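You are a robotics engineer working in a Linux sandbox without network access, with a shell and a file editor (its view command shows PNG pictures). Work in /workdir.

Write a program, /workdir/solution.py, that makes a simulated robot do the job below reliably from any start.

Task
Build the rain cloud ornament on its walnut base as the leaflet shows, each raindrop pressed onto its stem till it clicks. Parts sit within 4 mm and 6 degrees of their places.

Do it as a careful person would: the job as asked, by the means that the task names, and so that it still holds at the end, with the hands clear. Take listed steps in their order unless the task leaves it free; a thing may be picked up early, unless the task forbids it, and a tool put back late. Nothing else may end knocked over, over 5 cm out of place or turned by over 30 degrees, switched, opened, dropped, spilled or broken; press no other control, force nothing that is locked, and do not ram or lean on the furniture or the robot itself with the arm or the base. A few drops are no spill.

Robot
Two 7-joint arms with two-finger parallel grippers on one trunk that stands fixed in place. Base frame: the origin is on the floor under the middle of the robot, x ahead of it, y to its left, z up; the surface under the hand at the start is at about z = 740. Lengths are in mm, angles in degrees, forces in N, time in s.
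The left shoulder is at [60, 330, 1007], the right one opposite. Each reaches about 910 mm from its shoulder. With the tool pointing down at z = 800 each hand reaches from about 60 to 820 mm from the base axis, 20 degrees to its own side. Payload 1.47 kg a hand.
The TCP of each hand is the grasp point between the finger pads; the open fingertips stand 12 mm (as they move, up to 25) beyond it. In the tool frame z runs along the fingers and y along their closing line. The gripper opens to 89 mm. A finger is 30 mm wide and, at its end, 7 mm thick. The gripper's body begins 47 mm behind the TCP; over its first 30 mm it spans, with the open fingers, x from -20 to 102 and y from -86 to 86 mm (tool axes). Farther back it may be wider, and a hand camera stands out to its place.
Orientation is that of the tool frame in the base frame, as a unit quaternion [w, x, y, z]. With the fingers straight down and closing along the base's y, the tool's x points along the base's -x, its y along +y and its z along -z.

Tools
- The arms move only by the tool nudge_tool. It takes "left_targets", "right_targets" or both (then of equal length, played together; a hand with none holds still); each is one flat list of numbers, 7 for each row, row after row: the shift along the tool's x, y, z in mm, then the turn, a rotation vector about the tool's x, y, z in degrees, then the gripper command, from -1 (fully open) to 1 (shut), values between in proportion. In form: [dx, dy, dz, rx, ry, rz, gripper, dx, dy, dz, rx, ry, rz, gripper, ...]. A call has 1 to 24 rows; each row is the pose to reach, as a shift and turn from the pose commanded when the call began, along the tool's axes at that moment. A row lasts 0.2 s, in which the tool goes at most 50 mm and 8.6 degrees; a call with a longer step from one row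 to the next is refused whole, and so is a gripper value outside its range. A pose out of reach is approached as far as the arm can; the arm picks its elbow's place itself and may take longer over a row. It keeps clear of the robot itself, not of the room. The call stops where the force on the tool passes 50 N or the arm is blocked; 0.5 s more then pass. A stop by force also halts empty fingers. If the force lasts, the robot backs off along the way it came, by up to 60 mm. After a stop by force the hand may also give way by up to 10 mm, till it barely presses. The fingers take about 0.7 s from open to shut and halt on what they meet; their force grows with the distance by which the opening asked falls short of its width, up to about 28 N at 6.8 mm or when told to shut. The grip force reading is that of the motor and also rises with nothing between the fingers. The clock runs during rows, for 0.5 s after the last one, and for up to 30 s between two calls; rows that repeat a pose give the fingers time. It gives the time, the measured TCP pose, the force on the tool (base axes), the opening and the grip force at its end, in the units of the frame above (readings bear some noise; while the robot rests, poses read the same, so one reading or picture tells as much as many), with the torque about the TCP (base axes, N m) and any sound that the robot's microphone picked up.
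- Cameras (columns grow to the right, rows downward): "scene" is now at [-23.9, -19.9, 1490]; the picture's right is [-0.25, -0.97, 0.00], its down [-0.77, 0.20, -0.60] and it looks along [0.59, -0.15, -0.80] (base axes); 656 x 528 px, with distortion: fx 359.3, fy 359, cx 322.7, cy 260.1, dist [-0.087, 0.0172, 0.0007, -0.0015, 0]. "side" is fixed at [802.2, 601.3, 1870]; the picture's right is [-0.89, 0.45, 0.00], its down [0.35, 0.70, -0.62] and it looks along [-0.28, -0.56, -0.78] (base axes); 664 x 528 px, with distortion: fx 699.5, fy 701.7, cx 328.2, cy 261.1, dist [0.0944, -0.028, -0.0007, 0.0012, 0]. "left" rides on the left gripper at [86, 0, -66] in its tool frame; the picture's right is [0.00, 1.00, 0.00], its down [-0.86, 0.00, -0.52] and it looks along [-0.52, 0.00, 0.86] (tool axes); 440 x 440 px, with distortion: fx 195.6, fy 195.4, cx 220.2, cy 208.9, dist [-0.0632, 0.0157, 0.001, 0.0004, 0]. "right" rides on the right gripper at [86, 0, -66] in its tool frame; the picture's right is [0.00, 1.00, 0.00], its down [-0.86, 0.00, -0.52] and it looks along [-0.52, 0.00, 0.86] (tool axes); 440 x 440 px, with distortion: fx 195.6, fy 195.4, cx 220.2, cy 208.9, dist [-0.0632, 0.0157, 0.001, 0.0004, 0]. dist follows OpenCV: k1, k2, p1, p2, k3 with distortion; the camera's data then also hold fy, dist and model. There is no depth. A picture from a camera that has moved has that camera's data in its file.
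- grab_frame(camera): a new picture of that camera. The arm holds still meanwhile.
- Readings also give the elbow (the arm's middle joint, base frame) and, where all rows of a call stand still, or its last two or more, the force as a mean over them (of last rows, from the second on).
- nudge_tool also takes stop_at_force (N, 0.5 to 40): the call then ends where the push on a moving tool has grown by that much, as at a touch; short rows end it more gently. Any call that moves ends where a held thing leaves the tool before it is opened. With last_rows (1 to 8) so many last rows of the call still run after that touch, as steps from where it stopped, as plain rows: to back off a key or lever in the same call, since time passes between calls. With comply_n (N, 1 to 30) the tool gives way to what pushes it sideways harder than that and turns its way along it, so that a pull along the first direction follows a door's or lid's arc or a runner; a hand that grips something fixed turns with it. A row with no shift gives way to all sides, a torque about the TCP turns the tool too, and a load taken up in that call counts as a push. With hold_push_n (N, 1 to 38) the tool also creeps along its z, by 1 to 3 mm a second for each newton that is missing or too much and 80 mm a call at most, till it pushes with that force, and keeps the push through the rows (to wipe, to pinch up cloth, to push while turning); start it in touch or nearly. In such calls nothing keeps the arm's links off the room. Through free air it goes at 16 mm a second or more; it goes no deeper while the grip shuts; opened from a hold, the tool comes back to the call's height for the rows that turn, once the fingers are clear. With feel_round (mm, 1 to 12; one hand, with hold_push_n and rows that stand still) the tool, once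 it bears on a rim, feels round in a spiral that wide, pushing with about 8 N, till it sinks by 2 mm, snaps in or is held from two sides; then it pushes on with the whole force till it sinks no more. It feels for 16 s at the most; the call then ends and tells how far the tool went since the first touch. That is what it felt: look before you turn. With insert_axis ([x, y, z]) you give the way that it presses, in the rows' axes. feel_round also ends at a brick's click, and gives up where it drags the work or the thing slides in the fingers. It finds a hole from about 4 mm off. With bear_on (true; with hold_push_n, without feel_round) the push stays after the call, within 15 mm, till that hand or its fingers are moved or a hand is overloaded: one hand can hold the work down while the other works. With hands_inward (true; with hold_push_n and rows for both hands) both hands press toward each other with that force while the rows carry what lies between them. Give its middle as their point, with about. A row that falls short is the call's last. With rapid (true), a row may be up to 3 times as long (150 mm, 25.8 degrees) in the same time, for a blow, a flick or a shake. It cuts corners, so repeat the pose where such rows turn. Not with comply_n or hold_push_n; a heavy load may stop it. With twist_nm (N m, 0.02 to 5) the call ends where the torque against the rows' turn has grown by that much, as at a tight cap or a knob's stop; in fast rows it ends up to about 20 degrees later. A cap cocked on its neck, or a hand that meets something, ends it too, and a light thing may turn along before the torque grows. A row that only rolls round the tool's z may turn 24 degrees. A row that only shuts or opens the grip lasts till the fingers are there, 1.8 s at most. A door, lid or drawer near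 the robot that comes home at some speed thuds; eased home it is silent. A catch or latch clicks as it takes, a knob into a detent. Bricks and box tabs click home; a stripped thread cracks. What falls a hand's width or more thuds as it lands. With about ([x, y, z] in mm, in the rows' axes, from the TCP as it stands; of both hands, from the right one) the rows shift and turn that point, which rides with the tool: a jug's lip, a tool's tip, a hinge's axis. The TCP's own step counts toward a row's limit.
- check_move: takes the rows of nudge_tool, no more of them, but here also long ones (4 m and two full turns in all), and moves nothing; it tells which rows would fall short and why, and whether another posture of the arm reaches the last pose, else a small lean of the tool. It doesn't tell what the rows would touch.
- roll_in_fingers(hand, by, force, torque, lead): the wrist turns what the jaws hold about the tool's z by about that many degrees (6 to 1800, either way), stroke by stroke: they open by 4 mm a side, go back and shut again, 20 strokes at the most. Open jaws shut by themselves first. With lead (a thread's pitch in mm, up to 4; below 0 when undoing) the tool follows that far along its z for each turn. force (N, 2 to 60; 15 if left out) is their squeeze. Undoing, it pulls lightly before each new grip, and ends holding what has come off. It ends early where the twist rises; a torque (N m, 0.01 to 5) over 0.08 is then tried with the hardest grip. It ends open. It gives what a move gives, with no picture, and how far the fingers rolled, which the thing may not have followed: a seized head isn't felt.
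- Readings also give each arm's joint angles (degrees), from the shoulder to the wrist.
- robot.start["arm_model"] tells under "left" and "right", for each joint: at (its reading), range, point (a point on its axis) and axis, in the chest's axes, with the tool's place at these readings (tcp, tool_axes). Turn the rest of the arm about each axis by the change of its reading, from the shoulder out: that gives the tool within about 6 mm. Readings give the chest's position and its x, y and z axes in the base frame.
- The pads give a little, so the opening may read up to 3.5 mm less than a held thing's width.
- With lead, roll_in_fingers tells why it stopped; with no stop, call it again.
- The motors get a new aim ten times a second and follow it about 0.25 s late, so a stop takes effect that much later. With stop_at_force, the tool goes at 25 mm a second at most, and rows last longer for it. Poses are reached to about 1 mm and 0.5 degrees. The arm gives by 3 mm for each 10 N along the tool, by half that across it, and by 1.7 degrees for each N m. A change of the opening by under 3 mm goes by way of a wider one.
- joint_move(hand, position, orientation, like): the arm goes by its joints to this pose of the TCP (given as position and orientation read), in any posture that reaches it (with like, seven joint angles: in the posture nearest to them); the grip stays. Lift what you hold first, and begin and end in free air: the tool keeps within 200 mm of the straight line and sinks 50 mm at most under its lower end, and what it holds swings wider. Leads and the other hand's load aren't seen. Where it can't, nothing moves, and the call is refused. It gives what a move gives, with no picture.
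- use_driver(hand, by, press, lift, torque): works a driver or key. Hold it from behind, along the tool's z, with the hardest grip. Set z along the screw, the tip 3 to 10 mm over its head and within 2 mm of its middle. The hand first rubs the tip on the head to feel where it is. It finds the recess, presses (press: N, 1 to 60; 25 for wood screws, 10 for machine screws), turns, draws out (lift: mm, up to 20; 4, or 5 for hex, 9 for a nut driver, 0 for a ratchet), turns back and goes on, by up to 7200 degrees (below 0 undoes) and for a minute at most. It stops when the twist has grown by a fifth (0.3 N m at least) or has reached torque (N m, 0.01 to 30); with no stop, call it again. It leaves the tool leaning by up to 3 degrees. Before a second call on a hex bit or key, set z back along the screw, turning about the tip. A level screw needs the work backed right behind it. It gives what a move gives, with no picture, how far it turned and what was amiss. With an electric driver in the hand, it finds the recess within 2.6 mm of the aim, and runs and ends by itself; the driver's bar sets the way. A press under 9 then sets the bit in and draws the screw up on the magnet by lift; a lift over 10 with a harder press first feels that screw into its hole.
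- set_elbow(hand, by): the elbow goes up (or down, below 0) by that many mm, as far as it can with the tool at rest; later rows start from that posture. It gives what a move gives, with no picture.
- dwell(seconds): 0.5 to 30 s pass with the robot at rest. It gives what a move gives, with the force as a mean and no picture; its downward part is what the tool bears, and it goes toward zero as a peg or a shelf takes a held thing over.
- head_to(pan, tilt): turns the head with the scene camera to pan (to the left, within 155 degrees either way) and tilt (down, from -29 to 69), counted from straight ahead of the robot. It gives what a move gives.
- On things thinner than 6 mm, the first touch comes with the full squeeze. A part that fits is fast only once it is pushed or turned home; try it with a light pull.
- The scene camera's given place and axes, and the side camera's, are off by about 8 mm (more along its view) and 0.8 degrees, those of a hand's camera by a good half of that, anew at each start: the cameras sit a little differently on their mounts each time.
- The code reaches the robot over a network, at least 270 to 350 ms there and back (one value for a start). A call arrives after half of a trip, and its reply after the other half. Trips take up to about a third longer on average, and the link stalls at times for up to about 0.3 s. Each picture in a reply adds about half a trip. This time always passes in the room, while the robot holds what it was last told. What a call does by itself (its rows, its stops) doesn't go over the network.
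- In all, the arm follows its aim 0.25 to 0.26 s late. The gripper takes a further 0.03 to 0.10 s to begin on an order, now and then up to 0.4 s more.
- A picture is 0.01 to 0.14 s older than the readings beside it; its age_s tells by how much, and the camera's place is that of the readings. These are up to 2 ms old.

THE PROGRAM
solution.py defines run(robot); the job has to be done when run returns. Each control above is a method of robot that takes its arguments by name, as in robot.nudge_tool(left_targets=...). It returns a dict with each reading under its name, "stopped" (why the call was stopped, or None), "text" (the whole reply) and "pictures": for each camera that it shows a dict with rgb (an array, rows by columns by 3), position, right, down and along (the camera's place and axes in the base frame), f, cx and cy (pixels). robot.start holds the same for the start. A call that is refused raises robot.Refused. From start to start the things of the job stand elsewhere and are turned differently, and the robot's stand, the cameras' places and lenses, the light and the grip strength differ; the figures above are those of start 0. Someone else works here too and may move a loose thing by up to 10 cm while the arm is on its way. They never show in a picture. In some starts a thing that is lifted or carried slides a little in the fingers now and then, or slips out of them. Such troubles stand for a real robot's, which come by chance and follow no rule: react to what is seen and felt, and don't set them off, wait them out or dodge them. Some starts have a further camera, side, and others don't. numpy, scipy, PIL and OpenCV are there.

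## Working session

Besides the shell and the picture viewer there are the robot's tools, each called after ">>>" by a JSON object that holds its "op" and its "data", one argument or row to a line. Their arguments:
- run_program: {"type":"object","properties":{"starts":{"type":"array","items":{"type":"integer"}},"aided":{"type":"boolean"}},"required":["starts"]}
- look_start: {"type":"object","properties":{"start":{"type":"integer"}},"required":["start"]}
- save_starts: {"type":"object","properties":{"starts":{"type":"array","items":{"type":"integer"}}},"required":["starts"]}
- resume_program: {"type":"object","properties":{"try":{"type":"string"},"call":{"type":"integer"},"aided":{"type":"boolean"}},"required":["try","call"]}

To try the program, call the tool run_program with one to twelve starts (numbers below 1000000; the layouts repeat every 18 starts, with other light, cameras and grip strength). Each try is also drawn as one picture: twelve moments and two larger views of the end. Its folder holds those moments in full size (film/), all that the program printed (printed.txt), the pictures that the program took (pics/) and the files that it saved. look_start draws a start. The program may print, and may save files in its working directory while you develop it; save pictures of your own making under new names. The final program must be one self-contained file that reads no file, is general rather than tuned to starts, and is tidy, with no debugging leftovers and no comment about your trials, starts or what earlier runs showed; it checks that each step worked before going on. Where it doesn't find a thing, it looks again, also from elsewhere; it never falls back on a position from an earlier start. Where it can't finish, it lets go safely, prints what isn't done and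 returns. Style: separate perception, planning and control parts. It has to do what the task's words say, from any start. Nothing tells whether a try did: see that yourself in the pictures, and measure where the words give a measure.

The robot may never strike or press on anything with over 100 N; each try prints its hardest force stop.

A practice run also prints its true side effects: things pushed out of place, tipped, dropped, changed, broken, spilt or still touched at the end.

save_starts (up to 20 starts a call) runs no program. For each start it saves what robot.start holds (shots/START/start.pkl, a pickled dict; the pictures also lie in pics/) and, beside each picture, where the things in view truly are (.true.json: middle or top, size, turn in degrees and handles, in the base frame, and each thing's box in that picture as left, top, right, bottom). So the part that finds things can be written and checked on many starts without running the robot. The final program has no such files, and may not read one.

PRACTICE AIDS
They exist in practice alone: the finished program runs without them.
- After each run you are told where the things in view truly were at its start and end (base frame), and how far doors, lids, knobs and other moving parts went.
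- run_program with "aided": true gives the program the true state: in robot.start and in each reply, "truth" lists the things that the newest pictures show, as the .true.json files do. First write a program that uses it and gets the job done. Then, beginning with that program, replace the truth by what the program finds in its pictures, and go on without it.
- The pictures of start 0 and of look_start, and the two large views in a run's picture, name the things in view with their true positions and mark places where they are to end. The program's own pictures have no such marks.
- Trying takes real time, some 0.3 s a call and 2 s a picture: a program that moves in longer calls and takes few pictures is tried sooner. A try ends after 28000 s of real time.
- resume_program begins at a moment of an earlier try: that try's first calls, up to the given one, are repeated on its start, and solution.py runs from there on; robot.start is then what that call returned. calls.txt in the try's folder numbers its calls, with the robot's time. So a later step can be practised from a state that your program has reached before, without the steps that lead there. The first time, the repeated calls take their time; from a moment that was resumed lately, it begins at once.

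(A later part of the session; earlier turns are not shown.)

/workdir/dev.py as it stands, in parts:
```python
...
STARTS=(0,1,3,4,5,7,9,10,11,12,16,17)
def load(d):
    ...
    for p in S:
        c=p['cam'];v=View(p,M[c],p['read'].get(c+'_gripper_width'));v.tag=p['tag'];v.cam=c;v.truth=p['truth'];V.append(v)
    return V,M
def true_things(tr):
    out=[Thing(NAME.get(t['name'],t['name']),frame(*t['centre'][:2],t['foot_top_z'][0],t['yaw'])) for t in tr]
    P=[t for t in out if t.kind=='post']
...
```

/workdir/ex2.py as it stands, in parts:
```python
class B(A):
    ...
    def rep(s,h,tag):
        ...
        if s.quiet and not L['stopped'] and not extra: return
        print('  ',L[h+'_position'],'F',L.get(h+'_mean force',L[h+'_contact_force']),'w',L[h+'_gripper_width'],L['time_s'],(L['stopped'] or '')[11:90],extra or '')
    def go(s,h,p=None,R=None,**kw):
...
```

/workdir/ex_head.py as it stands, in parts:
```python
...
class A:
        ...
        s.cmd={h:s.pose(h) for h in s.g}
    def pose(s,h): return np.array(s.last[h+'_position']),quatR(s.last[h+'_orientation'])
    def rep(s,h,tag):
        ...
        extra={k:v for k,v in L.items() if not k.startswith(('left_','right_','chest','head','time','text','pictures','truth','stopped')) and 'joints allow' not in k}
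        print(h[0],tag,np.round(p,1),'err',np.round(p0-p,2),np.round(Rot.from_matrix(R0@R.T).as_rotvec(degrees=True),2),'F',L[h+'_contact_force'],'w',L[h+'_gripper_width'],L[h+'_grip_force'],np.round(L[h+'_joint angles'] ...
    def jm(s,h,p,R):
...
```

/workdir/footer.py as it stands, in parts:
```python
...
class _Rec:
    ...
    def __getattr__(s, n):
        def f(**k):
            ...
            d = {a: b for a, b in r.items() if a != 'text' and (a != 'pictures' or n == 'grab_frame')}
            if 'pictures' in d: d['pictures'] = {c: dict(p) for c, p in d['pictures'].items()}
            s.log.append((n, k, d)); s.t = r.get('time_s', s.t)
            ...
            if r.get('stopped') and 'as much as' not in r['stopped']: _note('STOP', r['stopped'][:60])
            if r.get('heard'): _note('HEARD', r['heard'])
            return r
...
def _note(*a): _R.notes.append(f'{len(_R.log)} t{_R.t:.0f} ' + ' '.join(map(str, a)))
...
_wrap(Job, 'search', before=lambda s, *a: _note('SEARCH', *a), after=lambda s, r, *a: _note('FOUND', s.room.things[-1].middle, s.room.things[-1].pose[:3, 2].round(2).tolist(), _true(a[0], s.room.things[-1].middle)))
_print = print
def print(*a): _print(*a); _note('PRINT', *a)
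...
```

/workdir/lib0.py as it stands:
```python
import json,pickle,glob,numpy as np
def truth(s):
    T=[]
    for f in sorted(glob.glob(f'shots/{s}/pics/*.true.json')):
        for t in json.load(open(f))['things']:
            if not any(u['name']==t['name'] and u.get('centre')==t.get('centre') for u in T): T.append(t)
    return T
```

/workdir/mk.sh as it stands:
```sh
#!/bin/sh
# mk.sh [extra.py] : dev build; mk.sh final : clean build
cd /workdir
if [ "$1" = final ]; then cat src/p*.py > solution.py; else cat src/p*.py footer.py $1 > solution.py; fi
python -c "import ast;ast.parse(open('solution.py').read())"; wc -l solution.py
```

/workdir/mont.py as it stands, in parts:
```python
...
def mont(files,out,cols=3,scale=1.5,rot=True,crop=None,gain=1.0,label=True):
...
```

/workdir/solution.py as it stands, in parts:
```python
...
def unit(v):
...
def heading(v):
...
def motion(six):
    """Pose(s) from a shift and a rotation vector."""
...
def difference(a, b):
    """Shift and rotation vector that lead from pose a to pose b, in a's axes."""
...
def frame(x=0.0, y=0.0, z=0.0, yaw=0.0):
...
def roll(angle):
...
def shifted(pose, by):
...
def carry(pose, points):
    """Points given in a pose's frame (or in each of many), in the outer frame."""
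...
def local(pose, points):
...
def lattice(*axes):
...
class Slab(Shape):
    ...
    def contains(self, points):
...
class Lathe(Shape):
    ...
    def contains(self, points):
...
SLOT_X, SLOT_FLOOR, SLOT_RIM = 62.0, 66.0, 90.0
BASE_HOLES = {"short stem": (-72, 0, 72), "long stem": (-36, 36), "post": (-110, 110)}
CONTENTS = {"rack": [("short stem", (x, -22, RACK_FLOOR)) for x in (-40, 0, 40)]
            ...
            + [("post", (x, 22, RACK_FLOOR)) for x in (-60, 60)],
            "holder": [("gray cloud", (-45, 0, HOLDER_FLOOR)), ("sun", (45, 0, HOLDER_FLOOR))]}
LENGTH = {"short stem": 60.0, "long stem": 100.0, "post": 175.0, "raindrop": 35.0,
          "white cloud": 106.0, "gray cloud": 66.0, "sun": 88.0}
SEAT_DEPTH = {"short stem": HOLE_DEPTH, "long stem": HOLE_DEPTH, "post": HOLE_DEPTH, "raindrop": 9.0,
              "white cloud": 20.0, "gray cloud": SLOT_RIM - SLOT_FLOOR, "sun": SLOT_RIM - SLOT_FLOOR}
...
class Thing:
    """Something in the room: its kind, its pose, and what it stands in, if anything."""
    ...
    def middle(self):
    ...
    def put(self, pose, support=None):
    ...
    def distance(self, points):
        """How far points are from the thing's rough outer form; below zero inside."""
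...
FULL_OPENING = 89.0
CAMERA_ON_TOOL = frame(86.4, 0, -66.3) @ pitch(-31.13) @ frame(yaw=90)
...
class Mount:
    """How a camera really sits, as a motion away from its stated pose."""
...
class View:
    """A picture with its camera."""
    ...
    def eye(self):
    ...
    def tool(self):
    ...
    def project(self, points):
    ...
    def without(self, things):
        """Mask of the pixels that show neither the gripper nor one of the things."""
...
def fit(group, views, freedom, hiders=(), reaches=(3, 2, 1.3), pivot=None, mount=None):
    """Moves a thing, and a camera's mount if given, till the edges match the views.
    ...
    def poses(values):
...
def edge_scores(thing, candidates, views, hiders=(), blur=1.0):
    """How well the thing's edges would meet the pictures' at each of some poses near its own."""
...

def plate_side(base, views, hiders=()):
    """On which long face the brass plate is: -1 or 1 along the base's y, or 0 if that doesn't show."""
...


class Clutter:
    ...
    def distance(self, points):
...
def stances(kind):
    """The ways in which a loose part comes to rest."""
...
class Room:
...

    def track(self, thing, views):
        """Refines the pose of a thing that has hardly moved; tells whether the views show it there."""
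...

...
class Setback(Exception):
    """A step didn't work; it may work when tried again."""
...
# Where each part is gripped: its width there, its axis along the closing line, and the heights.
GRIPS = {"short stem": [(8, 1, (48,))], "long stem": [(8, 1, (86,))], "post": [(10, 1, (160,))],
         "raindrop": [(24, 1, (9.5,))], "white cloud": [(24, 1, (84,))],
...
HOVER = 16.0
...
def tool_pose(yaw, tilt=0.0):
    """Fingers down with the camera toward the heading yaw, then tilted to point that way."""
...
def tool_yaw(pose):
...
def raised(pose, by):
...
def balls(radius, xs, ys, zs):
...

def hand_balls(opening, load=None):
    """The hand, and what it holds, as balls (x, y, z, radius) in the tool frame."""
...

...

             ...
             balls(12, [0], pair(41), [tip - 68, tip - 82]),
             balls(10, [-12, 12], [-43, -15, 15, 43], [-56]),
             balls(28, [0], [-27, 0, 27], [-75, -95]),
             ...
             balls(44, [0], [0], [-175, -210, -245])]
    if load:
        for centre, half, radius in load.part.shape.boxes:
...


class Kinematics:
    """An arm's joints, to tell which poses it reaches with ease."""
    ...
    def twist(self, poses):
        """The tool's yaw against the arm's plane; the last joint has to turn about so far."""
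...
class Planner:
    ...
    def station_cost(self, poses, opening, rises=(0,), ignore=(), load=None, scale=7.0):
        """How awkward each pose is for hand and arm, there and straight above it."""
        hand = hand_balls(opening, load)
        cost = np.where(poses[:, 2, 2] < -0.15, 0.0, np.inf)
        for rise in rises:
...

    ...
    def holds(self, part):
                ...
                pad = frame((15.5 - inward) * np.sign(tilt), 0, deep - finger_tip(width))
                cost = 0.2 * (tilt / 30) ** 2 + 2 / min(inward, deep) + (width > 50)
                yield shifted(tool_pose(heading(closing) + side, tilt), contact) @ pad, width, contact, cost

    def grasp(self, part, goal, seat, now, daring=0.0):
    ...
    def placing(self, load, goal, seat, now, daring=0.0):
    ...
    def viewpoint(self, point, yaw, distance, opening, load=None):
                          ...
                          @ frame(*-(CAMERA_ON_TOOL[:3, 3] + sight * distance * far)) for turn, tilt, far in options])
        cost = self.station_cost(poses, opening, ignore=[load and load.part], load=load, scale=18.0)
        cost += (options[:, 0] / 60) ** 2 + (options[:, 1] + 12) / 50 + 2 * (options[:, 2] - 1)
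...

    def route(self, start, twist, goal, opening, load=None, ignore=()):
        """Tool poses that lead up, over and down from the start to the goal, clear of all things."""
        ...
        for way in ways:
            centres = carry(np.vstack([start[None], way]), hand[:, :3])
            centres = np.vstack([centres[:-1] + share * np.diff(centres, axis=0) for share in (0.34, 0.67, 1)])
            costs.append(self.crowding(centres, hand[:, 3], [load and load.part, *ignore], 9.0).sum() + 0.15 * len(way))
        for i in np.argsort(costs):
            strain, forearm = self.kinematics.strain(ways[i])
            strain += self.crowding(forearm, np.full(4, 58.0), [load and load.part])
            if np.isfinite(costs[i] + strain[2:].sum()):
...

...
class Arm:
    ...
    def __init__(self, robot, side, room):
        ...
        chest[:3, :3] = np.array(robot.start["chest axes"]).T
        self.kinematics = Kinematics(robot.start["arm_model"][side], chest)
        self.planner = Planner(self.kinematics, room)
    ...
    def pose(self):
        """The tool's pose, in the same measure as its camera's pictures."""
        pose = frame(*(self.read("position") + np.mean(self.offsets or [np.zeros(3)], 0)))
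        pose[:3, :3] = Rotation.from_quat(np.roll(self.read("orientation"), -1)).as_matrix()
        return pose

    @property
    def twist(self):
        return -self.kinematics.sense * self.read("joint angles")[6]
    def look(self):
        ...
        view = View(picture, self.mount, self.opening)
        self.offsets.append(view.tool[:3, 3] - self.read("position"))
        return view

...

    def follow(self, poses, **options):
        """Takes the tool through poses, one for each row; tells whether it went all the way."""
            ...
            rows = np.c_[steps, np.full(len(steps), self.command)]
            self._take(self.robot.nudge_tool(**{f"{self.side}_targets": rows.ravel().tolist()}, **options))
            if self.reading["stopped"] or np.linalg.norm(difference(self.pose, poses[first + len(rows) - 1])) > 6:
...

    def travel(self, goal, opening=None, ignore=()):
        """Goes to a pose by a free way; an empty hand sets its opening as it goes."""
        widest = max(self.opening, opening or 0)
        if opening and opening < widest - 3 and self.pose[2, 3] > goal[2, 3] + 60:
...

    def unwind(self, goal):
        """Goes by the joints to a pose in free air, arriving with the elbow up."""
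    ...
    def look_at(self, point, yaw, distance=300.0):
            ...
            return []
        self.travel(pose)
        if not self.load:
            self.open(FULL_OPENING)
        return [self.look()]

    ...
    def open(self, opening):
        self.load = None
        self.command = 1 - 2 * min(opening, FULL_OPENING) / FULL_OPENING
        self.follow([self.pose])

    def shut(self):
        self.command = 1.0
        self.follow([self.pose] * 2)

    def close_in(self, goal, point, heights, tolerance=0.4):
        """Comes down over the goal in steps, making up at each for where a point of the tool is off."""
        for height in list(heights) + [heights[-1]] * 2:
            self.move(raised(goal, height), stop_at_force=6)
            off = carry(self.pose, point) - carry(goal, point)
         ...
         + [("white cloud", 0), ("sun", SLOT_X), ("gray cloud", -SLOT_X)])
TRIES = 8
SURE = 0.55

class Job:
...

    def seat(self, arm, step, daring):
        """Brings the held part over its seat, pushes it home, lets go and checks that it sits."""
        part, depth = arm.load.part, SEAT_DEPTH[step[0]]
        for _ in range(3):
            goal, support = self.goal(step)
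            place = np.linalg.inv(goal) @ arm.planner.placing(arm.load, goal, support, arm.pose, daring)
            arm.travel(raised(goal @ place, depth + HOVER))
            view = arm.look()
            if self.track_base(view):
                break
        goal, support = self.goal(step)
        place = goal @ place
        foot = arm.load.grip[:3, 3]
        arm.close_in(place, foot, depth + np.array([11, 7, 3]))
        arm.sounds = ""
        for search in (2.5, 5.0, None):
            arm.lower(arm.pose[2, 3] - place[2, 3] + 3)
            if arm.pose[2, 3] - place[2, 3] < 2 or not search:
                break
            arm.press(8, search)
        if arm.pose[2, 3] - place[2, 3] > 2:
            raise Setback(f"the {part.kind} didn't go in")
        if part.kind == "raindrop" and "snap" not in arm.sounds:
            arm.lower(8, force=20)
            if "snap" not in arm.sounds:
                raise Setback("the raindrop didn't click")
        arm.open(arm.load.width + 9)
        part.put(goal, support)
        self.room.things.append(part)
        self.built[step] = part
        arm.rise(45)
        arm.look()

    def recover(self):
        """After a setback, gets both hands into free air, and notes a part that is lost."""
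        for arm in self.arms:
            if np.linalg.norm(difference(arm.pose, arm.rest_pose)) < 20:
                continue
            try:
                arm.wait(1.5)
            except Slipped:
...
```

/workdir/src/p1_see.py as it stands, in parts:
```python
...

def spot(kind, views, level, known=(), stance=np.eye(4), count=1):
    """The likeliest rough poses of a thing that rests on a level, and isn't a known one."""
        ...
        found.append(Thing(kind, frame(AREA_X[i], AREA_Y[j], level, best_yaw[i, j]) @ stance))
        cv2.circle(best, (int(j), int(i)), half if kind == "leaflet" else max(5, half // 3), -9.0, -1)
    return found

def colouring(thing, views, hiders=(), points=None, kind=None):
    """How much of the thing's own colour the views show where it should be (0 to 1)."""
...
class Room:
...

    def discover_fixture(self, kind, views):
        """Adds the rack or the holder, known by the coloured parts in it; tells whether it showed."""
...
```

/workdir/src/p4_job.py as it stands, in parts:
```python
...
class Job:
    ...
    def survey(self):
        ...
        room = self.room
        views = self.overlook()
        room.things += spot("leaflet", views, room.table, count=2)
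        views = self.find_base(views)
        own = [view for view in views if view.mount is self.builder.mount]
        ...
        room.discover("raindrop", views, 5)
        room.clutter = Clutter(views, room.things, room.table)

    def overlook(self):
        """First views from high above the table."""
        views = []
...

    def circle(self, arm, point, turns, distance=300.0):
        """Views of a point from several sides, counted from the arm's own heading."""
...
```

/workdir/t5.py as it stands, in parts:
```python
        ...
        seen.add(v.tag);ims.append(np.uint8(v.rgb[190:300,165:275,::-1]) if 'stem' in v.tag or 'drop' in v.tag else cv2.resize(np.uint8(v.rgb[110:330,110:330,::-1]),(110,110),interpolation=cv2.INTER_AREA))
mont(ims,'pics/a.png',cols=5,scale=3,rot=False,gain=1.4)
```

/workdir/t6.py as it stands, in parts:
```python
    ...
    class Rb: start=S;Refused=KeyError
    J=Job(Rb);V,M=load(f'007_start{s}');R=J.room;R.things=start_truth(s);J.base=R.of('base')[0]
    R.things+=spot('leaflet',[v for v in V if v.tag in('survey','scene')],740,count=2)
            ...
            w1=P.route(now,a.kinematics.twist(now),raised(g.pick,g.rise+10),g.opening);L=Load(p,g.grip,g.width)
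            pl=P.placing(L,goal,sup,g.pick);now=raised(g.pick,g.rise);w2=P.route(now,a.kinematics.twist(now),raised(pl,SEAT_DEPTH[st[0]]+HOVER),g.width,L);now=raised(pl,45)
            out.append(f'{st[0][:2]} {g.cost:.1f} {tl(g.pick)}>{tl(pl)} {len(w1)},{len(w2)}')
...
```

```bash
cd /workdir && python - <<'E'
s=open('footer.py').read()
s=s.replace("{c: dict(p) for c, p in d['pictures'].items()}","{c: {a: b for a, b in p.items() if a != 'rgb'} for c, p in d['pictures'].items()}")
open('footer.py','w').write(s)
from mont import mont
import glob
F=sorted(glob.glob('runs/008_start0/pics/*.png'));print(len(F),F[:6],F[-1])
mont(F[-28:-12],'pics/a.png',cols=4,scale=1.3,rot=False,crop=(70,70,370,340),gain=1.5)
E
awk '{d=$2-p;p=$2; if(d>7) printf "%s:%.0f ", $1,d}' runs/008_start5/calls.txt; echo; awk '{d=$2-p;p=$2; if(NR<100) printf "%s%.1f ", substr($4,1,1),d}' runs/008_start5/calls.txt
```

```text
91 ['runs/008_start0/pics/000_left.png', 'runs/008_start0/pics/000_right.png', 'runs/008_start0/pics/000_scene.png', 'runs/008_start0/pics/000_side.png', 'runs/008_start0/pics/005_left.png', 'runs/008_start0/pics/007_left.png'] runs/008_start0/pics/514_right.png
24:8 39:10 281:17 283:17 294:17 296:17 308:17 310:18 
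n1.5 n1.6 j4.0 g0.3 j1.7 g0.3 n3.1 j3.9 g0.3 j2.0 g0.3 n5.6 n0.9 g0.3 n3.8 n1.0 g0.3 n3.8 n0.9 g0.3 n3.6 n1.0 g0.3 n7.6 n2.6 n5.4 n1.7 g0.3 n5.6 n1.2 n1.0 g0.2 n4.5 n1.0 g0.3 n2.7 n0.9 g0.3 n10.4 n3.0 n5.7 n4.4 g0.2 n2.5 n1.1 n1.1 n1.3 g0.3 n2.1 n4.5 g0.3 n1.1 n1.0 n1.0 n1.0 n1.0 n1.5 n4.7 n1.4 n1.6 n1.6 g0.3 n5.7 g0.3 n2.4 n1.1 n1.1 n1.0 n1.5 g0.3 n2.2 n3.6 g0.3 n1.3 n1.0 n1.0 n2.7 n1.1 n1.6 g0.3 n4.5 g0.3 n2.4 n1.1 n1.0 n1.2 n1.5 g0.3 n2.1 n4.8 g0.3 n1.1 n1.0 n1.0 n1.0 n1.0 n2.8 n1.2 n1.6 
```

View /workdir/pics/a.png

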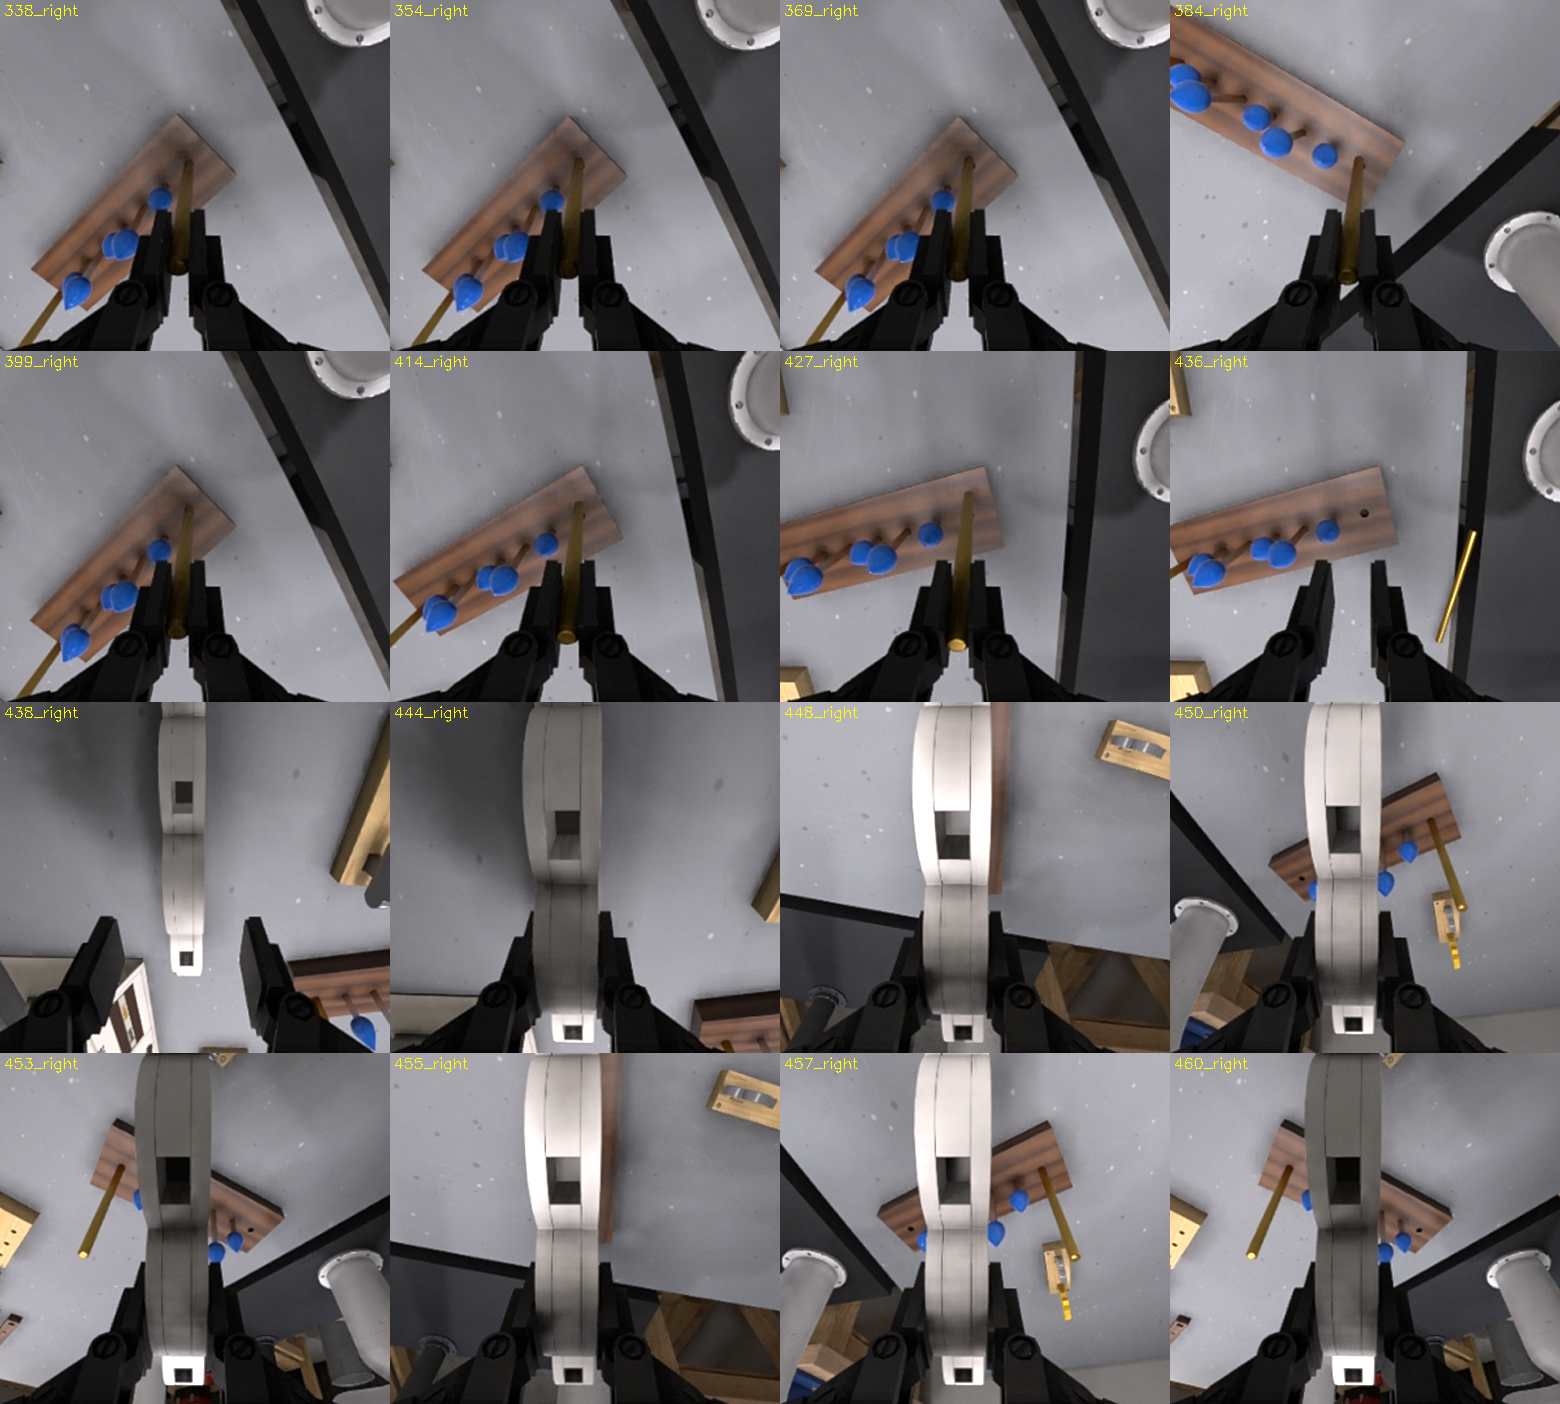

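```bash
cd /workdir && python - <<'E'
def sub(f,*pairs):
    s=open(f).read()
    for a,b in zip(pairs[::2],pairs[1::2]):
        assert s.count(a)==1,(f,a,s.count(a))
        s=s.replace(a,b)
    open(f,'w').write(s)
open('ed.py','w').write('''def sub(f,*pairs):
    f='/workdir/src/'+{'0':'p0_kit','1':'p1_see','2':'p2_plan','3':'p3_act','4':'p4_job'}[f]+'.py' if len(f)==1 else f
    s=open(f).read()
    for a,b in zip(pairs[::2],pairs[1::2]):
        if isinstance(a,tuple):
            i=s.index(a[0]);j=s.index(a[1],i+1) if a[1] else len(s);s=s[:i]+b+s[j:]
        else:
            assert s.count(a)==1,(f,a,s.count(a))
            s=s.replace(a,b)
    open(f,'w').write(s)
''')
from ed import sub
sub('2','''"long stem": [(8, 1, (86,))], "post": [(10, 1, (160,))],''','''"long stem": [(8, 1, (62, 78))], "post": [(10, 1, (95, 150))],''',
'''                cost = 0.2 * (tilt / 30) ** 2 + 2 / min(inward, deep) + (width > 50)
                yield shifted(tool_pose(heading(closing) + side, tilt), contact) @ pad, width, contact, cost
''','''                pose = shifted(tool_pose(heading(closing) + side, tilt), contact) @ pad
                cost = 0.2 * (tilt / 30) ** 2 + 2 / min(inward, deep) + (width > 50) + max(height - 70, 0) / 80
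                if np.min(part.distance(carry(pose, BODY[:, :3])) - BODY[:, 3]) > 5:
                    yield pose, width, contact, cost
''',
('''             balls(10, [-12, 12]''','''    if load:'''),'''             BODY]
''',
'''def hand_balls(''','''BODY = np.vstack([balls(10, [-12, 12], [-43, -15, 15, 43], [-56]),
                  balls(28, [0], [-27, 0, 27], [-75, -95]),
                  balls(38, [0], [-17, 17], [-120, -145]),
                  balls(22, [-37], [0], [-95, -112]),
                  balls(24, [84, 96], [0], [-85]),
                  balls(20, [55], [0], [-105]),
                  balls(44, [0], [0], [-175, -210, -245])])


def hand_balls(''')
sub('1','''def plate_side(''','''def held_pose(kind, grip, view):
    """How a part sits in the hand, by that hand's camera; it may have slid down or swung a little."""
    part = Thing(kind, view.tool @ grip)
    slides = np.arange(-3, 26, 0.5)
    candidates = motion(np.outer(slides, -np.eye(6)[2])) @ part.pose
    part.pose = candidates[np.argmax(edge_scores(part, candidates, [view]) - 0.004 * np.sqrt(abs(slides)))]
    pivot = frame(*carry(view.tool, [0, 0, 12]), heading(view.tool[:3, 1]) + 90)
    fit([part], [view], (0.2, 0.2, 3, 1.0, 0.2, 0 if part.shape.round else 1.0), pivot=pivot)
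    return np.linalg.inv(view.tool) @ part.pose


def plate_side(''',
'''    def track(self, thing, views):''','''    def track(self, thing, views):''')
sub('3','''        """The tool's pose, in the same measure as its camera's pictures."""
        pose = frame(*(self.read("position") + np.mean(self.offsets or [np.zeros(3)], 0)))
        pose[:3, :3]''','''        """The tool's pose, in the same measure as its camera's pictures."""
        pose, offset = self._read_pose(), np.mean(self.offsets or [np.zeros(6)], 0)
        return frame(*pose[:3, 3]) @ motion(offset) @ shifted(pose, -pose[:3, 3])

    def _read_pose(self):
        pose = frame(*self.read("position"))
        pose[:3, :3]''',
'''        self.offsets.append(view.tool[:3, 3] - self.read("position"))
''','''        pose = self._read_pose()
        self.offsets.append((difference(pose, view.tool).reshape(2, 3) @ pose[:3, :3].T).ravel())
''',
'''        self.travel(pose)
        if not self.load:
            self.open(FULL_OPENING)
''','''        self.travel(pose, None if self.load else FULL_OPENING)
''',
('''        widest = max(self.opening''','''    def unwind'''),'''        way = self.planner.route(self.pose, self.twist, goal, (self.opening, opening or self.opening), self.load)
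        if not self.follow(way, opening):
            raise Setback(f"the {self.side} arm fell short: {self.reading['stopped'] or 'out of reach'}")

''',
'def travel(self, goal, opening=None, ignore=()):','def travel(self, goal, opening=None):',
'an empty hand sets its opening as it goes','an empty hand sets its opening halfway',
('''    def follow(''','''            self._take(self.robot.nudge'''),'''    def follow(self, poses, opening=None, **options):
        """Takes the tool through poses, one for each row; tells whether it went all the way."""
        commands = np.full(len(poses), self.command)
        if opening is not None:
            commands[len(poses) // 2:] = self.command = max(1 - 2 * opening / FULL_OPENING, -1.0)
        for first in range(0, len(poses), 22):
            rows = np.c_[difference(self.pose, np.array(poses[first:first + 22])), commands[first:first + 22]]
''',
'''        self.command = 1 - 2 * min(opening, FULL_OPENING) / FULL_OPENING
        self.follow([self.pose])''','''        self.follow([self.pose], opening)''',
'''        self.command = 1.0
        self.follow([self.pose] * 2)''','''        self.follow([self.pose] * 3, 0.0)''')
sub('2','def route(self, start, twist, goal, opening, load=None, ignore=()):','def route(self, start, twist, goal, openings, load=None):',
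'''        hand = hand_balls(opening, load)
        ways =''','''        hand, changed = (hand_balls(opening, load) for opening in openings)
        ways =''',
'''            centres = carry(np.vstack([start[None], way]), hand[:, :3])
''','''            early, late = np.split(np.vstack([start[None], way]), [len(way) // 2 + 1])
            centres = np.vstack([carry(early, hand[:, :3]), carry(late, changed[:, :3])])
''','[load and load.part, *ignore], 9.0)','scale=9.0)',', np.full(4, 58.0), [load and load.part])',', np.full(4, 58.0))','ignore=[load and load.part], load=load','load=load')
sub('4',('''    def seat(''','''    def recover'''),'''    def seat(self, arm, step, daring):
        """Brings the held part over its seat, pushes it home, lets go and checks that it sits."""
        part, depth = arm.load.part, SEAT_DEPTH[step[0]]
        for _ in range(3):
            goal, support = self.goal(step)
            aim = np.linalg.inv(goal) @ arm.planner.placing(arm.load, goal, support, arm.pose, daring) @ arm.load.grip
            over = raised(goal @ aim @ np.linalg.inv(arm.load.grip), depth + HOVER)
            aside = 60 * np.sign(over[:3, 1] @ (arm.kinematics.shoulder - over[:3, 3])) * (part.kind == "white cloud")
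            arm.travel(over @ frame(y=aside))
            view = arm.look()
            arm.load = arm.load._replace(grip=held_pose(part.kind, arm.load.grip, view))
            view.clear = view.without([Thing(part.kind, view.tool @ arm.load.grip)])
            if support.kind == "white cloud" and self.room.track(support, [view]) or self.track_base(view):
                break
        goal, support = self.goal(step)
        place = goal @ aim @ np.linalg.inv(arm.load.grip)
        self.insert(arm, place)
        top = carry(goal, part.shape.corners)[:, 2].max()
        arm.open(arm.load.width + 9)
        part.put(goal, support)
        self.room.things.append(part)
        self.built[step] = part
        arm.rise(top + 40 - arm.pose[2, 3])
        arm.look()

    def insert(self, arm, place):
        kind = arm.load.part.kind
        depth, foot = SEAT_DEPTH[kind], arm.load.grip[:3, 3]
        arm.sounds = ""
        arm.move(raised(place, depth + HOVER))
        arm.close_in(place, foot, depth + np.array([8, 3]))
        for x, y in PROBES:
            if x or y:
                arm.rise(4)
                arm.close_in(shifted(place, carry(frame(yaw=tool_yaw(place)), [x, y, 0])), foot, [depth + 2.5], 0.7)
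            arm.lower(arm.pose[2, 3] - place[2, 3] + 3, 3.0)
            if arm.pose[2, 3] - place[2, 3] > 2:
                arm.lower(arm.pose[2, 3] - place[2, 3] + 3, 6.0)
            if arm.pose[2, 3] - place[2, 3] < 2:
                break
            arm.look()
        else:
            raise Setback(f"the {kind} didn't go in")
        if kind == "raindrop" and "snap" not in arm.sounds:
            arm.lower(8, force=20)
            if "snap" not in arm.sounds:
                raise Setback("the raindrop didn't click")

''','SURE = 0.55','PROBES = [(0, 0), (1.8, 0), (-1.8, 0), (0, 1.6), (0, -1.6), (3.6, 0), (-3.6, 0)]','TRIES = 8','TRIES = 3')
sub('3','tolerance=0.4','tolerance=0.5')
sub('footer.py',"_print = print","""_hp = held_pose
def held_pose(kind, grip, view):
    g = _hp(kind, grip, view); a, b = view.tool @ grip, view.tool @ g; F = frame(yaw=tool_yaw(view.tool))[:3, :3]
    _note('inhand', (b[:3, 3] - a[:3, 3]) @ F, a[:3, :3] @ difference(a, b)[3:] @ F); return g
_print = print""","            if r.get('heard')","            for a in r:\n                if 'out of reach' in a or 'fell' in a: _note('SHORT', a, r[a], r['left_joint angles'], r['right_joint angles'])\n            if r.get('heard')")
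E
./mk.sh; python -m pyflakes solution.py 2>&1 | head
```

```text
1701 solution.py
python3.13: No module named pyflakes
```

```bash
cd /workdir && cat > mock.py <<'E'
"""Crude kinematic stand-in with a flat renderer, to catch crashes. usage: mock.py start [slip_at_carry ...]"""
import sys,pickle,numpy as np,cv2
src=open('/workdir/solution.py').read();exec(src)
from lib0 import truth
s0=int(sys.argv[1]);SLIP=[int(a) for a in sys.argv[2:]]
COL={'base':(105,80,67),'rack':(190,160,115),'holder':(190,160,115),'leaflet':(200,200,200),'white cloud':(200,200,200),'gray cloud':(70,70,70),'sun':(170,130,25),'post':(120,90,35),'raindrop':(35,70,140),'short stem':(175,175,175),'long stem':(175,175,175)}
class Rb:
    replay=True
    class Refused(Exception): pass
    def __init__(s):
        s.start=pickle.load(open(f'shots/{s0}/start.pkl','rb'));s.t=0;s.P={};s.w={};s.held={};s.n=0
        for h in('left','right'): s.P[h]=shifted(tool_pose(180),s.start[h+'_position']);s.w[h]=89.;s.held[h]=None
        T=[Thing(_NAME.get(t['name'],t['name']),frame(*t['centre'][:2],t['foot_top_z'][0],t['yaw'])) for t in truth(s0)]
        P=[t for t in T if t.kind=='post'];u=[t for t in T if t.kind=='sun'][0]
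        s.T=T+[Thing('rack',frame(P[0].pose[0,3]-22,(P[0].pose[1,3]+P[1].pose[1,3])/2,740,-90)),Thing('holder',frame(u.pose[0,3],u.pose[1,3]+45,740,-90)),Thing('leaflet',frame(830,-100,740,-90)),Thing('leaflet',frame(810,500,740,-90))]
        s.K={h:Kinematics(s.start['arm_model'][h],frame(0,0,1007)) for h in s.P}
    def rep(s,stop=None,**k):
        r=dict(stopped=stop,time_s=s.t,**k)
        for h,P in s.P.items(): r.update({h+'_position':P[:3,3].tolist(),h+'_orientation':np.roll(Rotation.from_matrix(P[:3,:3]).as_quat(),1).tolist(),h+'_gripper_width':s.w[h],h+'_grip_force':0,h+'_contact_force':[0,0,0],h+'_mean force':[0,0,0],h+'_joint angles':[0,0,0,0,0,0,-s.K[h].sense*s.K[h].twist(P)],h+'_elbow':[0,0,0]})
        return r
    def dwell(s,seconds): s.t+=seconds;return s.rep()
    def joint_move(s,hand,position,orientation,like=None):
        s.P[hand]=frame(*position);s.P[hand][:3,:3]=Rotation.from_quat(np.roll(orientation,-1)).as_matrix();s.t+=3;return s.rep()
    def check_move(s,**k): return {}
    def nudge_tool(s,**k):
        h='left' if 'left_targets' in k else 'right';rows=np.reshape(k[h+'_targets'],(-1,7));P0=s.P[h];s.t+=.8
        assert len(rows)<=24 and abs(rows[:,6]).max()<=1
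        for r in rows:
            P=P0@motion(r[:6]);d=difference(s.P[h],P);assert np.linalg.norm(d[:3])<=50 and np.linalg.norm(d[3:])<=8.6,d
            down=P[2,3]<s.P[h][2,3]-.1;s.P[h]=P;s.t+=.2;w=(1-r[6])*44.5
            if s.held[h]:
                t,g=s.held[h];t.pose=P@g
                if w>s.w[h]+1: s.held[h]=None;s.w[h]=w
                elif s.n in SLIP and len(rows)>9 and (r==rows[len(rows)//2]).all():
                    SLIP.remove(s.n);s.held[h]=None;s.w[h]=0.
                    while True:
                        t.pose=frame(*(t.middle[:2]*.5+[220,-80]+np.random.normal(0,60,2)),740,np.random.uniform(0,360))@stances(t.kind)[int(t.kind in('raindrop','white cloud'))]
                        if all(u is t or u.distance(carry(t.pose,t.shape.core)).min()>15 for u in s.T): break
                    return s.rep('the held thing left the tool',heard='thud')
                elif down and 'stop_at_force' in k:
                    z=carry(t.pose,t.shape.corners)[:,2].min();fl=740
                    for u in s.T:
                        q=local(u.pose,t.pose[:3,3])
                        if u is t or abs(q[1])>4 or abs(q[0])>(4 if u.shape.round else 115): continue
                        fl=max(fl,{'base':903 if t.kind=='white cloud' else 748,'short stem':799,'long stem':839,'white cloud':969,'rack':745,'holder':746}.get(u.kind,0))
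                    if z<fl: s.P[h]=raised(P,fl-z);t.pose=s.P[h]@g;return s.rep('the force on the tool changed by as much as was asked',**({'heard':'snap'} if fl in(799,839) else {}))
            else:
                s.w[h]=w
                if w<1:
                    for t in s.T:
                        pts=carry(P,lattice(np.arange(-15,16,2),np.arange(-44,44.1,.5),np.arange(0,25,2)))
                        if t.kind in LENGTH and (m:=t.shape.contains(local(t.pose,pts))).any():
                            y=local(P,pts[m])[:,1];s.w[h]=np.ptp(y)+.3;s.held[h]=(t,frame(y=-(y.min()+y.max())/2)@np.linalg.inv(P)@t.pose);s.n+=1
        return s.rep()
    def grab_frame(s,camera):
        C=s.P[camera]@CAMERA_ON_TOOL;p=dict(s.start['pictures'][camera],position=C[:3,3],right=C[:3,0],down=C[:3,1],along=C[:3,2]);v=View(p,Mount());im=np.full((1320,1320,3),120,np.uint8);F=[]
        def face(t,pts,c,key=0):
            W=carry(t.pose,pts)
            if unit(local(C,W))[:,2].min()>.3: F.append((key if t.kind in('base','rack','holder','leaflet') else 5000-np.linalg.norm(W.mean(0)-C[:3,3]),v.project(W),c,t.shape.round))
        for t in s.T:
            sh=t.shape;c=np.array(COL[t.kind],float)
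            if sh.round: face(t,sh.corners,c);continue
            e=local(t.pose@sh.stance,C[:3,3]);o=sh.outline if len(sh.outline)>4 else np.vstack([np.linspace(a,b,12,endpoint=False) for a,b in zip(sh.outline,np.roll(sh.outline,-1,0))])
            for a,b in zip(o,np.roll(o,-1,0)):
                if (e[0]-a[0])*(b[1]-a[1])-(e[1]-a[1])*(b[0]-a[0])>0: face(t,carry(sh.stance,[[*a,-sh.half],[*b,-sh.half],[*b,sh.half],[*a,sh.half]]),c*(.75 if len(sh.outline)==4 else 1.15))
                if abs(e[2])>sh.half: z=np.sign(e[2])*sh.half;face(t,carry(sh.stance,[[*a,z],[*b,z],[*o.mean(0),z]]),c,1)
            if t.kind=='base':
                for r,_ in sh.openings: face(t,r,c*.1,2)
                if e[1]<-48: face(t,np.array([[-40,-48,6],[40,-48,6],[40,-48,20],[-40,-48,20]]),np.array(COL['post'],float),2)
        for _,px,c,hull in sorted(F,key=lambda f:f[0]):
            q=np.int32(np.round((px*3+1)*8));cv2.fillPoly(im,[cv2.convexHull(q) if hull else q],c.tolist(),shift=3)
        p['rgb']=cv2.GaussianBlur(cv2.resize(im,(440,440),interpolation=cv2.INTER_AREA),(0,0),.6);return dict(stopped=None,pictures={camera:p})
np.random.seed(s0);r=Rb();run(r);open('/tmp/notes.txt','w').write('\n'.join(_R.notes)+'\n')
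E
time python mock.py 5
```

```text
short stem at +72 mm: the fingers missed the short stem
short stem at +72 mm: the short stem is no longer where it was
short stem at +72 mm: the short stem is no longer where it was
Giving up: short stem at +72 mm failed 3 times
Not done: short stem at +72 mm; long stem at -36 mm; long stem at +36 mm; raindrop at +0 mm; raindrop at -72 mm; raindrop at +72 mm; raindrop at -36 mm; raindrop at +36 mm; post at -110 mm; post at +110 mm; white cloud at +0 mm; sun at +62 mm; gray cloud at -62 mm
t 288.4999999999944 cpu 26
real	0m24.994s
user	0m25.548s
sys	0m0.182s
```

```bash
cd /workdir && tail -n 18 /tmp/notes.txt | cut -c1-170
```

```text
64 t116 lower [24.  3.] False [ 449.6 -180.   806.3] [0, 0, 0]
67 t118 SEATED ('short stem', 0) [ 450. -180.  849.] yaw-15 tilt-0 [ 0  0  0  0  0  0 35]
67 t118 TAKE r short stem [596.   9. 803.] yaw30 tilt15 cost1.1
69 t122 track rack True 1.00 [ 0.3  0.  -0. ] true-est None
72 t125 close_in [ 0. -0.  0.] [0 0 0 0 0 0 2]
73 t127 PRINT short stem at +72 mm: the fingers missed the short stem
76 t131 SEARCH short stem [597.8   9.6 775.5]
103 t195 FOUND [611.5 332.3 744.5] [0.05, 1.0, 0.0] None
103 t195 TAKE l short stem [612. 344. 766.] yaw87 tilt0 cost1.3
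106 t203 track short stem False 0.00 [ 0.  0. -0.] true-est None
106 t203 PRINT short stem at +72 mm: the short stem is no longer where it was
109 t207 SEARCH short stem [611.5 332.3 744.5]
140 t273 FOUND [611.5 332.3 744.5] [0.05, 1.0, 0.0] None
140 t273 TAKE l short stem [612. 344. 766.] yaw87 tilt0 cost1.2
143 t281 track short stem False 0.00 [-0.  0. -0.] true-est None
143 t281 PRINT short stem at +72 mm: the short stem is no longer where it was
146 t285 PRINT Giving up: short stem at +72 mm failed 3 times
147 t288 PRINT Not done: short stem at +72 mm; long stem at -36 mm; long stem at +36 mm; raindrop at +0 mm; raindrop at -72 mm; raindrop at +72 mm; raindrop at -36 mm; ra
```

```bash
cd /workdir && python - <<'E'
from ed import sub
sub('mock.py',"                s.w[h]=w\n                if w<1:","                w0=s.w[h];s.w[h]=w\n                if w<1:","np.arange(-44,44.1,.5)","np.arange(-w0/2,w0/2+.1,.5)")
E
time python mock.py 5
```

```text
white cloud at +0 mm: no hand can get at the white cloud
white cloud at +0 mm: no hand can get at the white cloud
white cloud at +0 mm: no hand can get at the white cloud
Giving up: white cloud at +0 mm failed 3 times
Not done: white cloud at +0 mm; sun at +62 mm; gray cloud at -62 mm
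t 433.6999999999924 cpu 48
real	0m45.870s
user	0m48.137s
sys	0m0.239s
```

```bash
cd /workdir && grep -E "SURVEY|FOUND|SEARCH" /tmp/notes.txt | cut -c1-520; python t6.py 5, | tr '|' '\n' | tail -5
```

```text
31 t62 SURVEY [array([-0. ,  0.1, -0.6, -0. , -0. ,  0. ]), array([ 0.2,  0.5,  0.2,  0.1, -0. , -0. ])] [('leaflet', 631, -471, -87), ('leaflet', 829, -100, -90), ('base', 450, -180, -15), ('rack', 619, 49, -89), ('holder', 539, -454, 89), ('raindrop', 446, -56, 178), ('raindrop', 383, 32, 179), ('raindrop', 470, -347, 179), ('raindrop', 796, 66, 177), ('raindrop', 710, 101, 179)]
240 t358 SEARCH white cloud [ 450.  -179.9  753.5]
258 t385 FOUND [ 641.9 -450.9  793.5] [0.0, 0.0, 1.0] None
261 t389 SEARCH white cloud [ 641.9 -450.9  793.5]
272 t406 FOUND [ 641.9 -450.9  793.5] [0.0, 0.0, 1.0] None
275 t410 SEARCH white cloud [ 641.9 -450.9  793.5]
286 t426 FOUND [ 641.9 -450.9  793.5] [0.0, 0.0, 1.0] NoneTraceback (most recent call last):
  File "/workdir/t6.py", line 19, in <module>
    w1=P.route(now,a.kinematics.twist(now),raised(g.pick,g.rise+10),g.opening);L=Load(p,g.grip,g.width)
  File "<string>", line 1099, in route
TypeError: 'int' object is not iterable
```

```bash
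cd /workdir && cat > t8.py <<'E'
from dev import *
import dev
src=open('src/p1_see.py').read();a=src.index('def spot');b=src.index('def colouring')
exec(src[a:b].replace("        cv2.circle(best","        found[-1].score=best[i,j]\n        cv2.circle(best"))
for s in STARTS[::2]:
    V,M=load(f'007_start{s}');cal=pickle.load(open('cal.pkl','rb'))[s]
    o=[]
    for tags in (('survey',),('survey','rack','base')):
        vs=[v for v in V if v.tag in tags];o.append(' '.join(f'{l.pose[0,3]:.0f},{l.pose[1,3]:.0f}:{l.score:.2f}' for l in spot('leaflet',vs,740,count=4)))
        for c in M: M[c].error=cal[c]
    print(s,*o,sep=' | ')
E
python t8.py
```

```text
0 | 738,-32:0.40 746,296:0.29 714,-308:0.27 366,-68:0.13 | 746,-32:0.58 766,508:0.25 794,228:0.25 1010,0:0.19
3 | 738,0:0.33 754,296:0.26 718,-264:0.21 730,-528:0.15 | 746,-4:0.63 766,532:0.31 802,256:0.29 938,-188:0.22
5 | 742,-204:0.44 754,420:0.21 638,-460:0.17 742,64:0.14 | 742,-192:0.64 766,512:0.28 770,-456:0.24 954,-648:0.20
9 | 766,-100:0.37 602,-320:0.21 758,416:0.19 | 762,-112:0.56 766,532:0.30 810,-372:0.21 958,72:0.19
11 | 806,-56:0.23 694,-360:0.20 798,304:0.19 | 810,-60:0.60 818,516:0.28 850,204:0.21 850,-324:0.18
16 | 714,-208:0.40 766,512:0.18 690,-472:0.16 766,244:0.15 | 770,-136:0.63 766,524:0.28 1038,-176:0.23 818,-396:0.19
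```

```bash
cd /workdir && cat > t8.py <<'E'
from dev import *
for s in STARTS:
    V,M=load(f'007_start{s}')
    vs=[v for v in V if v.tag in('scene','survey')];o=[]
    for l in spot('leaflet',vs,740,count=4):
        p=l.pose;fit([l],V[:1],(30,30,5,0.5,0.5,10),(),WIDE_SEARCH);o.append(f'{p[0,3]:.0f},{p[1,3]:.0f}>{l.pose[0,3]:.0f},{l.pose[1,3]:.0f}:{agreement([l],V[:1]):.2f}/{colouring(l,V[:1]):.1f}')
    print(s,*o,sep=' | ')
E
python t8.py
```

```text
0 | 742,-32>730,-29:0.71/0.6 | 758,512>759,545:0.98/0.7 | 166,-776>177,-758:0.27/0.8 | 974,680>925,627:0.29/0.6
1 | 782,468>789,469:0.98/0.6 | 762,-64>773,-68:0.72/0.6 | 150,-792>195,-826:0.27/0.8 | 930,772>969,758:0.26/0.5
3 | 766,492>766,524:0.97/0.7 | 742,-12>733,-20:0.72/0.7 | 234,-864>216,-852:0.10/0.7 | 982,656>921,570:0.24/0.6
4 | 778,540>774,542:0.97/0.6 | 762,-112>758,-105:0.77/0.6 | 998,688>932,647:0.41/0.5 | 154,-788>175,-823:0.22/0.8
5 | 742,-208>750,-199:0.79/0.6 | 810,524>796,532:0.98/0.6 | 158,-752>167,-761:0.27/0.9 | 974,-336>918,-359:0.29/0.4
7 | 778,-152>781,-144:0.83/0.6 | 798,536>790,535:0.98/0.6 | 150,-780>165,-795:0.24/0.8 | 942,844>972,822:0.31/0.5
9 | 770,-124>761,-117:0.81/0.6 | 762,528>764,531:0.98/0.6 | 150,-804>162,-826:0.26/0.8 | 902,820>901,809:0.27/0.5
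10 | 862,-184>838,-172:0.81/0.6 | 862,468>847,487:0.96/0.6 | 194,-760>218,-776:0.26/0.9 | 322,-996>319,-1000:0.00/0.6
11 | 818,-76>806,-76:0.72/0.6 | 830,512>832,516:0.97/0.6 | 150,-792>195,-847:0.31/0.9 | 942,792>972,767:0.24/0.4
12 | 854,492>835,487:0.98/0.6 | 858,-104>847,-94:0.77/0.6 | 150,-788>182,-835:0.21/0.8 | 986,792>1030,793:0.24/0.5
16 | 774,-148>767,-142:0.87/0.6 | 766,524>767,527:0.99/0.6 | 150,-792>202,-848:0.32/0.9 | 998,664>911,618:0.45/0.4
17 | 754,-24>735,-19:0.72/0.7 | 150,-800>144,-803:0.33/0.9 | 774,552>763,543:0.97/0.7 | 998,692>930,658:0.45/0.5
```

```bash
cd /workdir && python - <<'E'
from ed import sub
sub('1','''    def discover_fixture(''','''    def discover_leaflets(self, overview, views):
        """Adds the leaflets whose whole outline the overview shows."""
        for leaflet in spot("leaflet", [overview] + views, self.table, count=4):
            fit([leaflet], [overview], (30, 30, 5, 0.5, 0.5, 10), (), WIDE_SEARCH)
            if agreement([leaflet], [overview]) > 0.55:
                leaflet.pose = frame(*leaflet.pose[:2, 3], self.table, heading(leaflet.pose[:3, 0]))
                self.things.append(leaflet)

    def discover_fixture(''')
sub('4','''        views = self.overlook()
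        room.things += spot("leaflet", views, room.table, count=2)
''','''        overview, views = self.overlook()
        room.discover_leaflets(overview, views)
''','Clutter(views, room','Clutter(views + [overview], room',
('''        """First views''','''    def circle'''),'''        """First views from high above the table: the head's, and some of each hand."""
        def stations(arm, *places):
            for x, y, yaw in places:
                arm.unwind(shifted(tool_pose(yaw, 15), [x, y, TABLE_Z + 370]))
                yield arm.look()

        left, right = self.arms
        for arm in (right, left):
            arm.rise(max(TABLE_Z + 360 - arm.pose[2, 3], 0), step=42.0)
        right.unwind(right.rest_pose)
        views = list(stations(left, (450, 150, -20), (430, 380, 10)))
        left.rest()
        self.robot.head_to(pan=-15, tilt=48)
        overview = View(self.robot.grab_frame(camera="scene")["pictures"]["scene"], Mount())
        return overview, views + list(stations(right, (500, -450, -10), (450, -130, 10)))

''')
sub('mock.py',"    def check_move","    def head_to(s,**k): return s.rep()\n    def check_move","C=s.P[camera]@CAMERA_ON_TOOL;","C=s.P[camera]@CAMERA_ON_TOOL if camera in s.P else frame(-24,-20,1490,-15)@pitch(138)@frame(yaw=-90);H,Wd=s.start['pictures'][camera]['rgb'].shape[:2];","(1320,1320,3)","(3*H,3*Wd,3)","(440,440)","(Wd,H)")
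sub('t6.py',"g.rise+10),g.opening)","g.rise+10),(g.opening,)*2)","HOVER),g.width,L)","HOVER),(g.width,)*2,L)")
E
./mk.sh; (python mock.py 5 > /tmp/m5.txt &  python mock.py 10 > /tmp/m10.txt; wait; cat /tmp/m5.txt /tmp/m10.txt)
```

```text
1713 solution.py
The ornament is built.
t 439.7999999999927 cpu 29
raindrop at +36 mm: no hand can get at the raindrop
raindrop at +36 mm: there is no free way for the hand
raindrop at +36 mm: no loose raindrop is to be seen
Giving up: raindrop at +36 mm failed 3 times
Not done: raindrop at +36 mm; post at -110 mm; post at +110 mm; white cloud at +0 mm; sun at +62 mm; gray cloud at -62 mm
t 424.4999999999919 cpu 34
```

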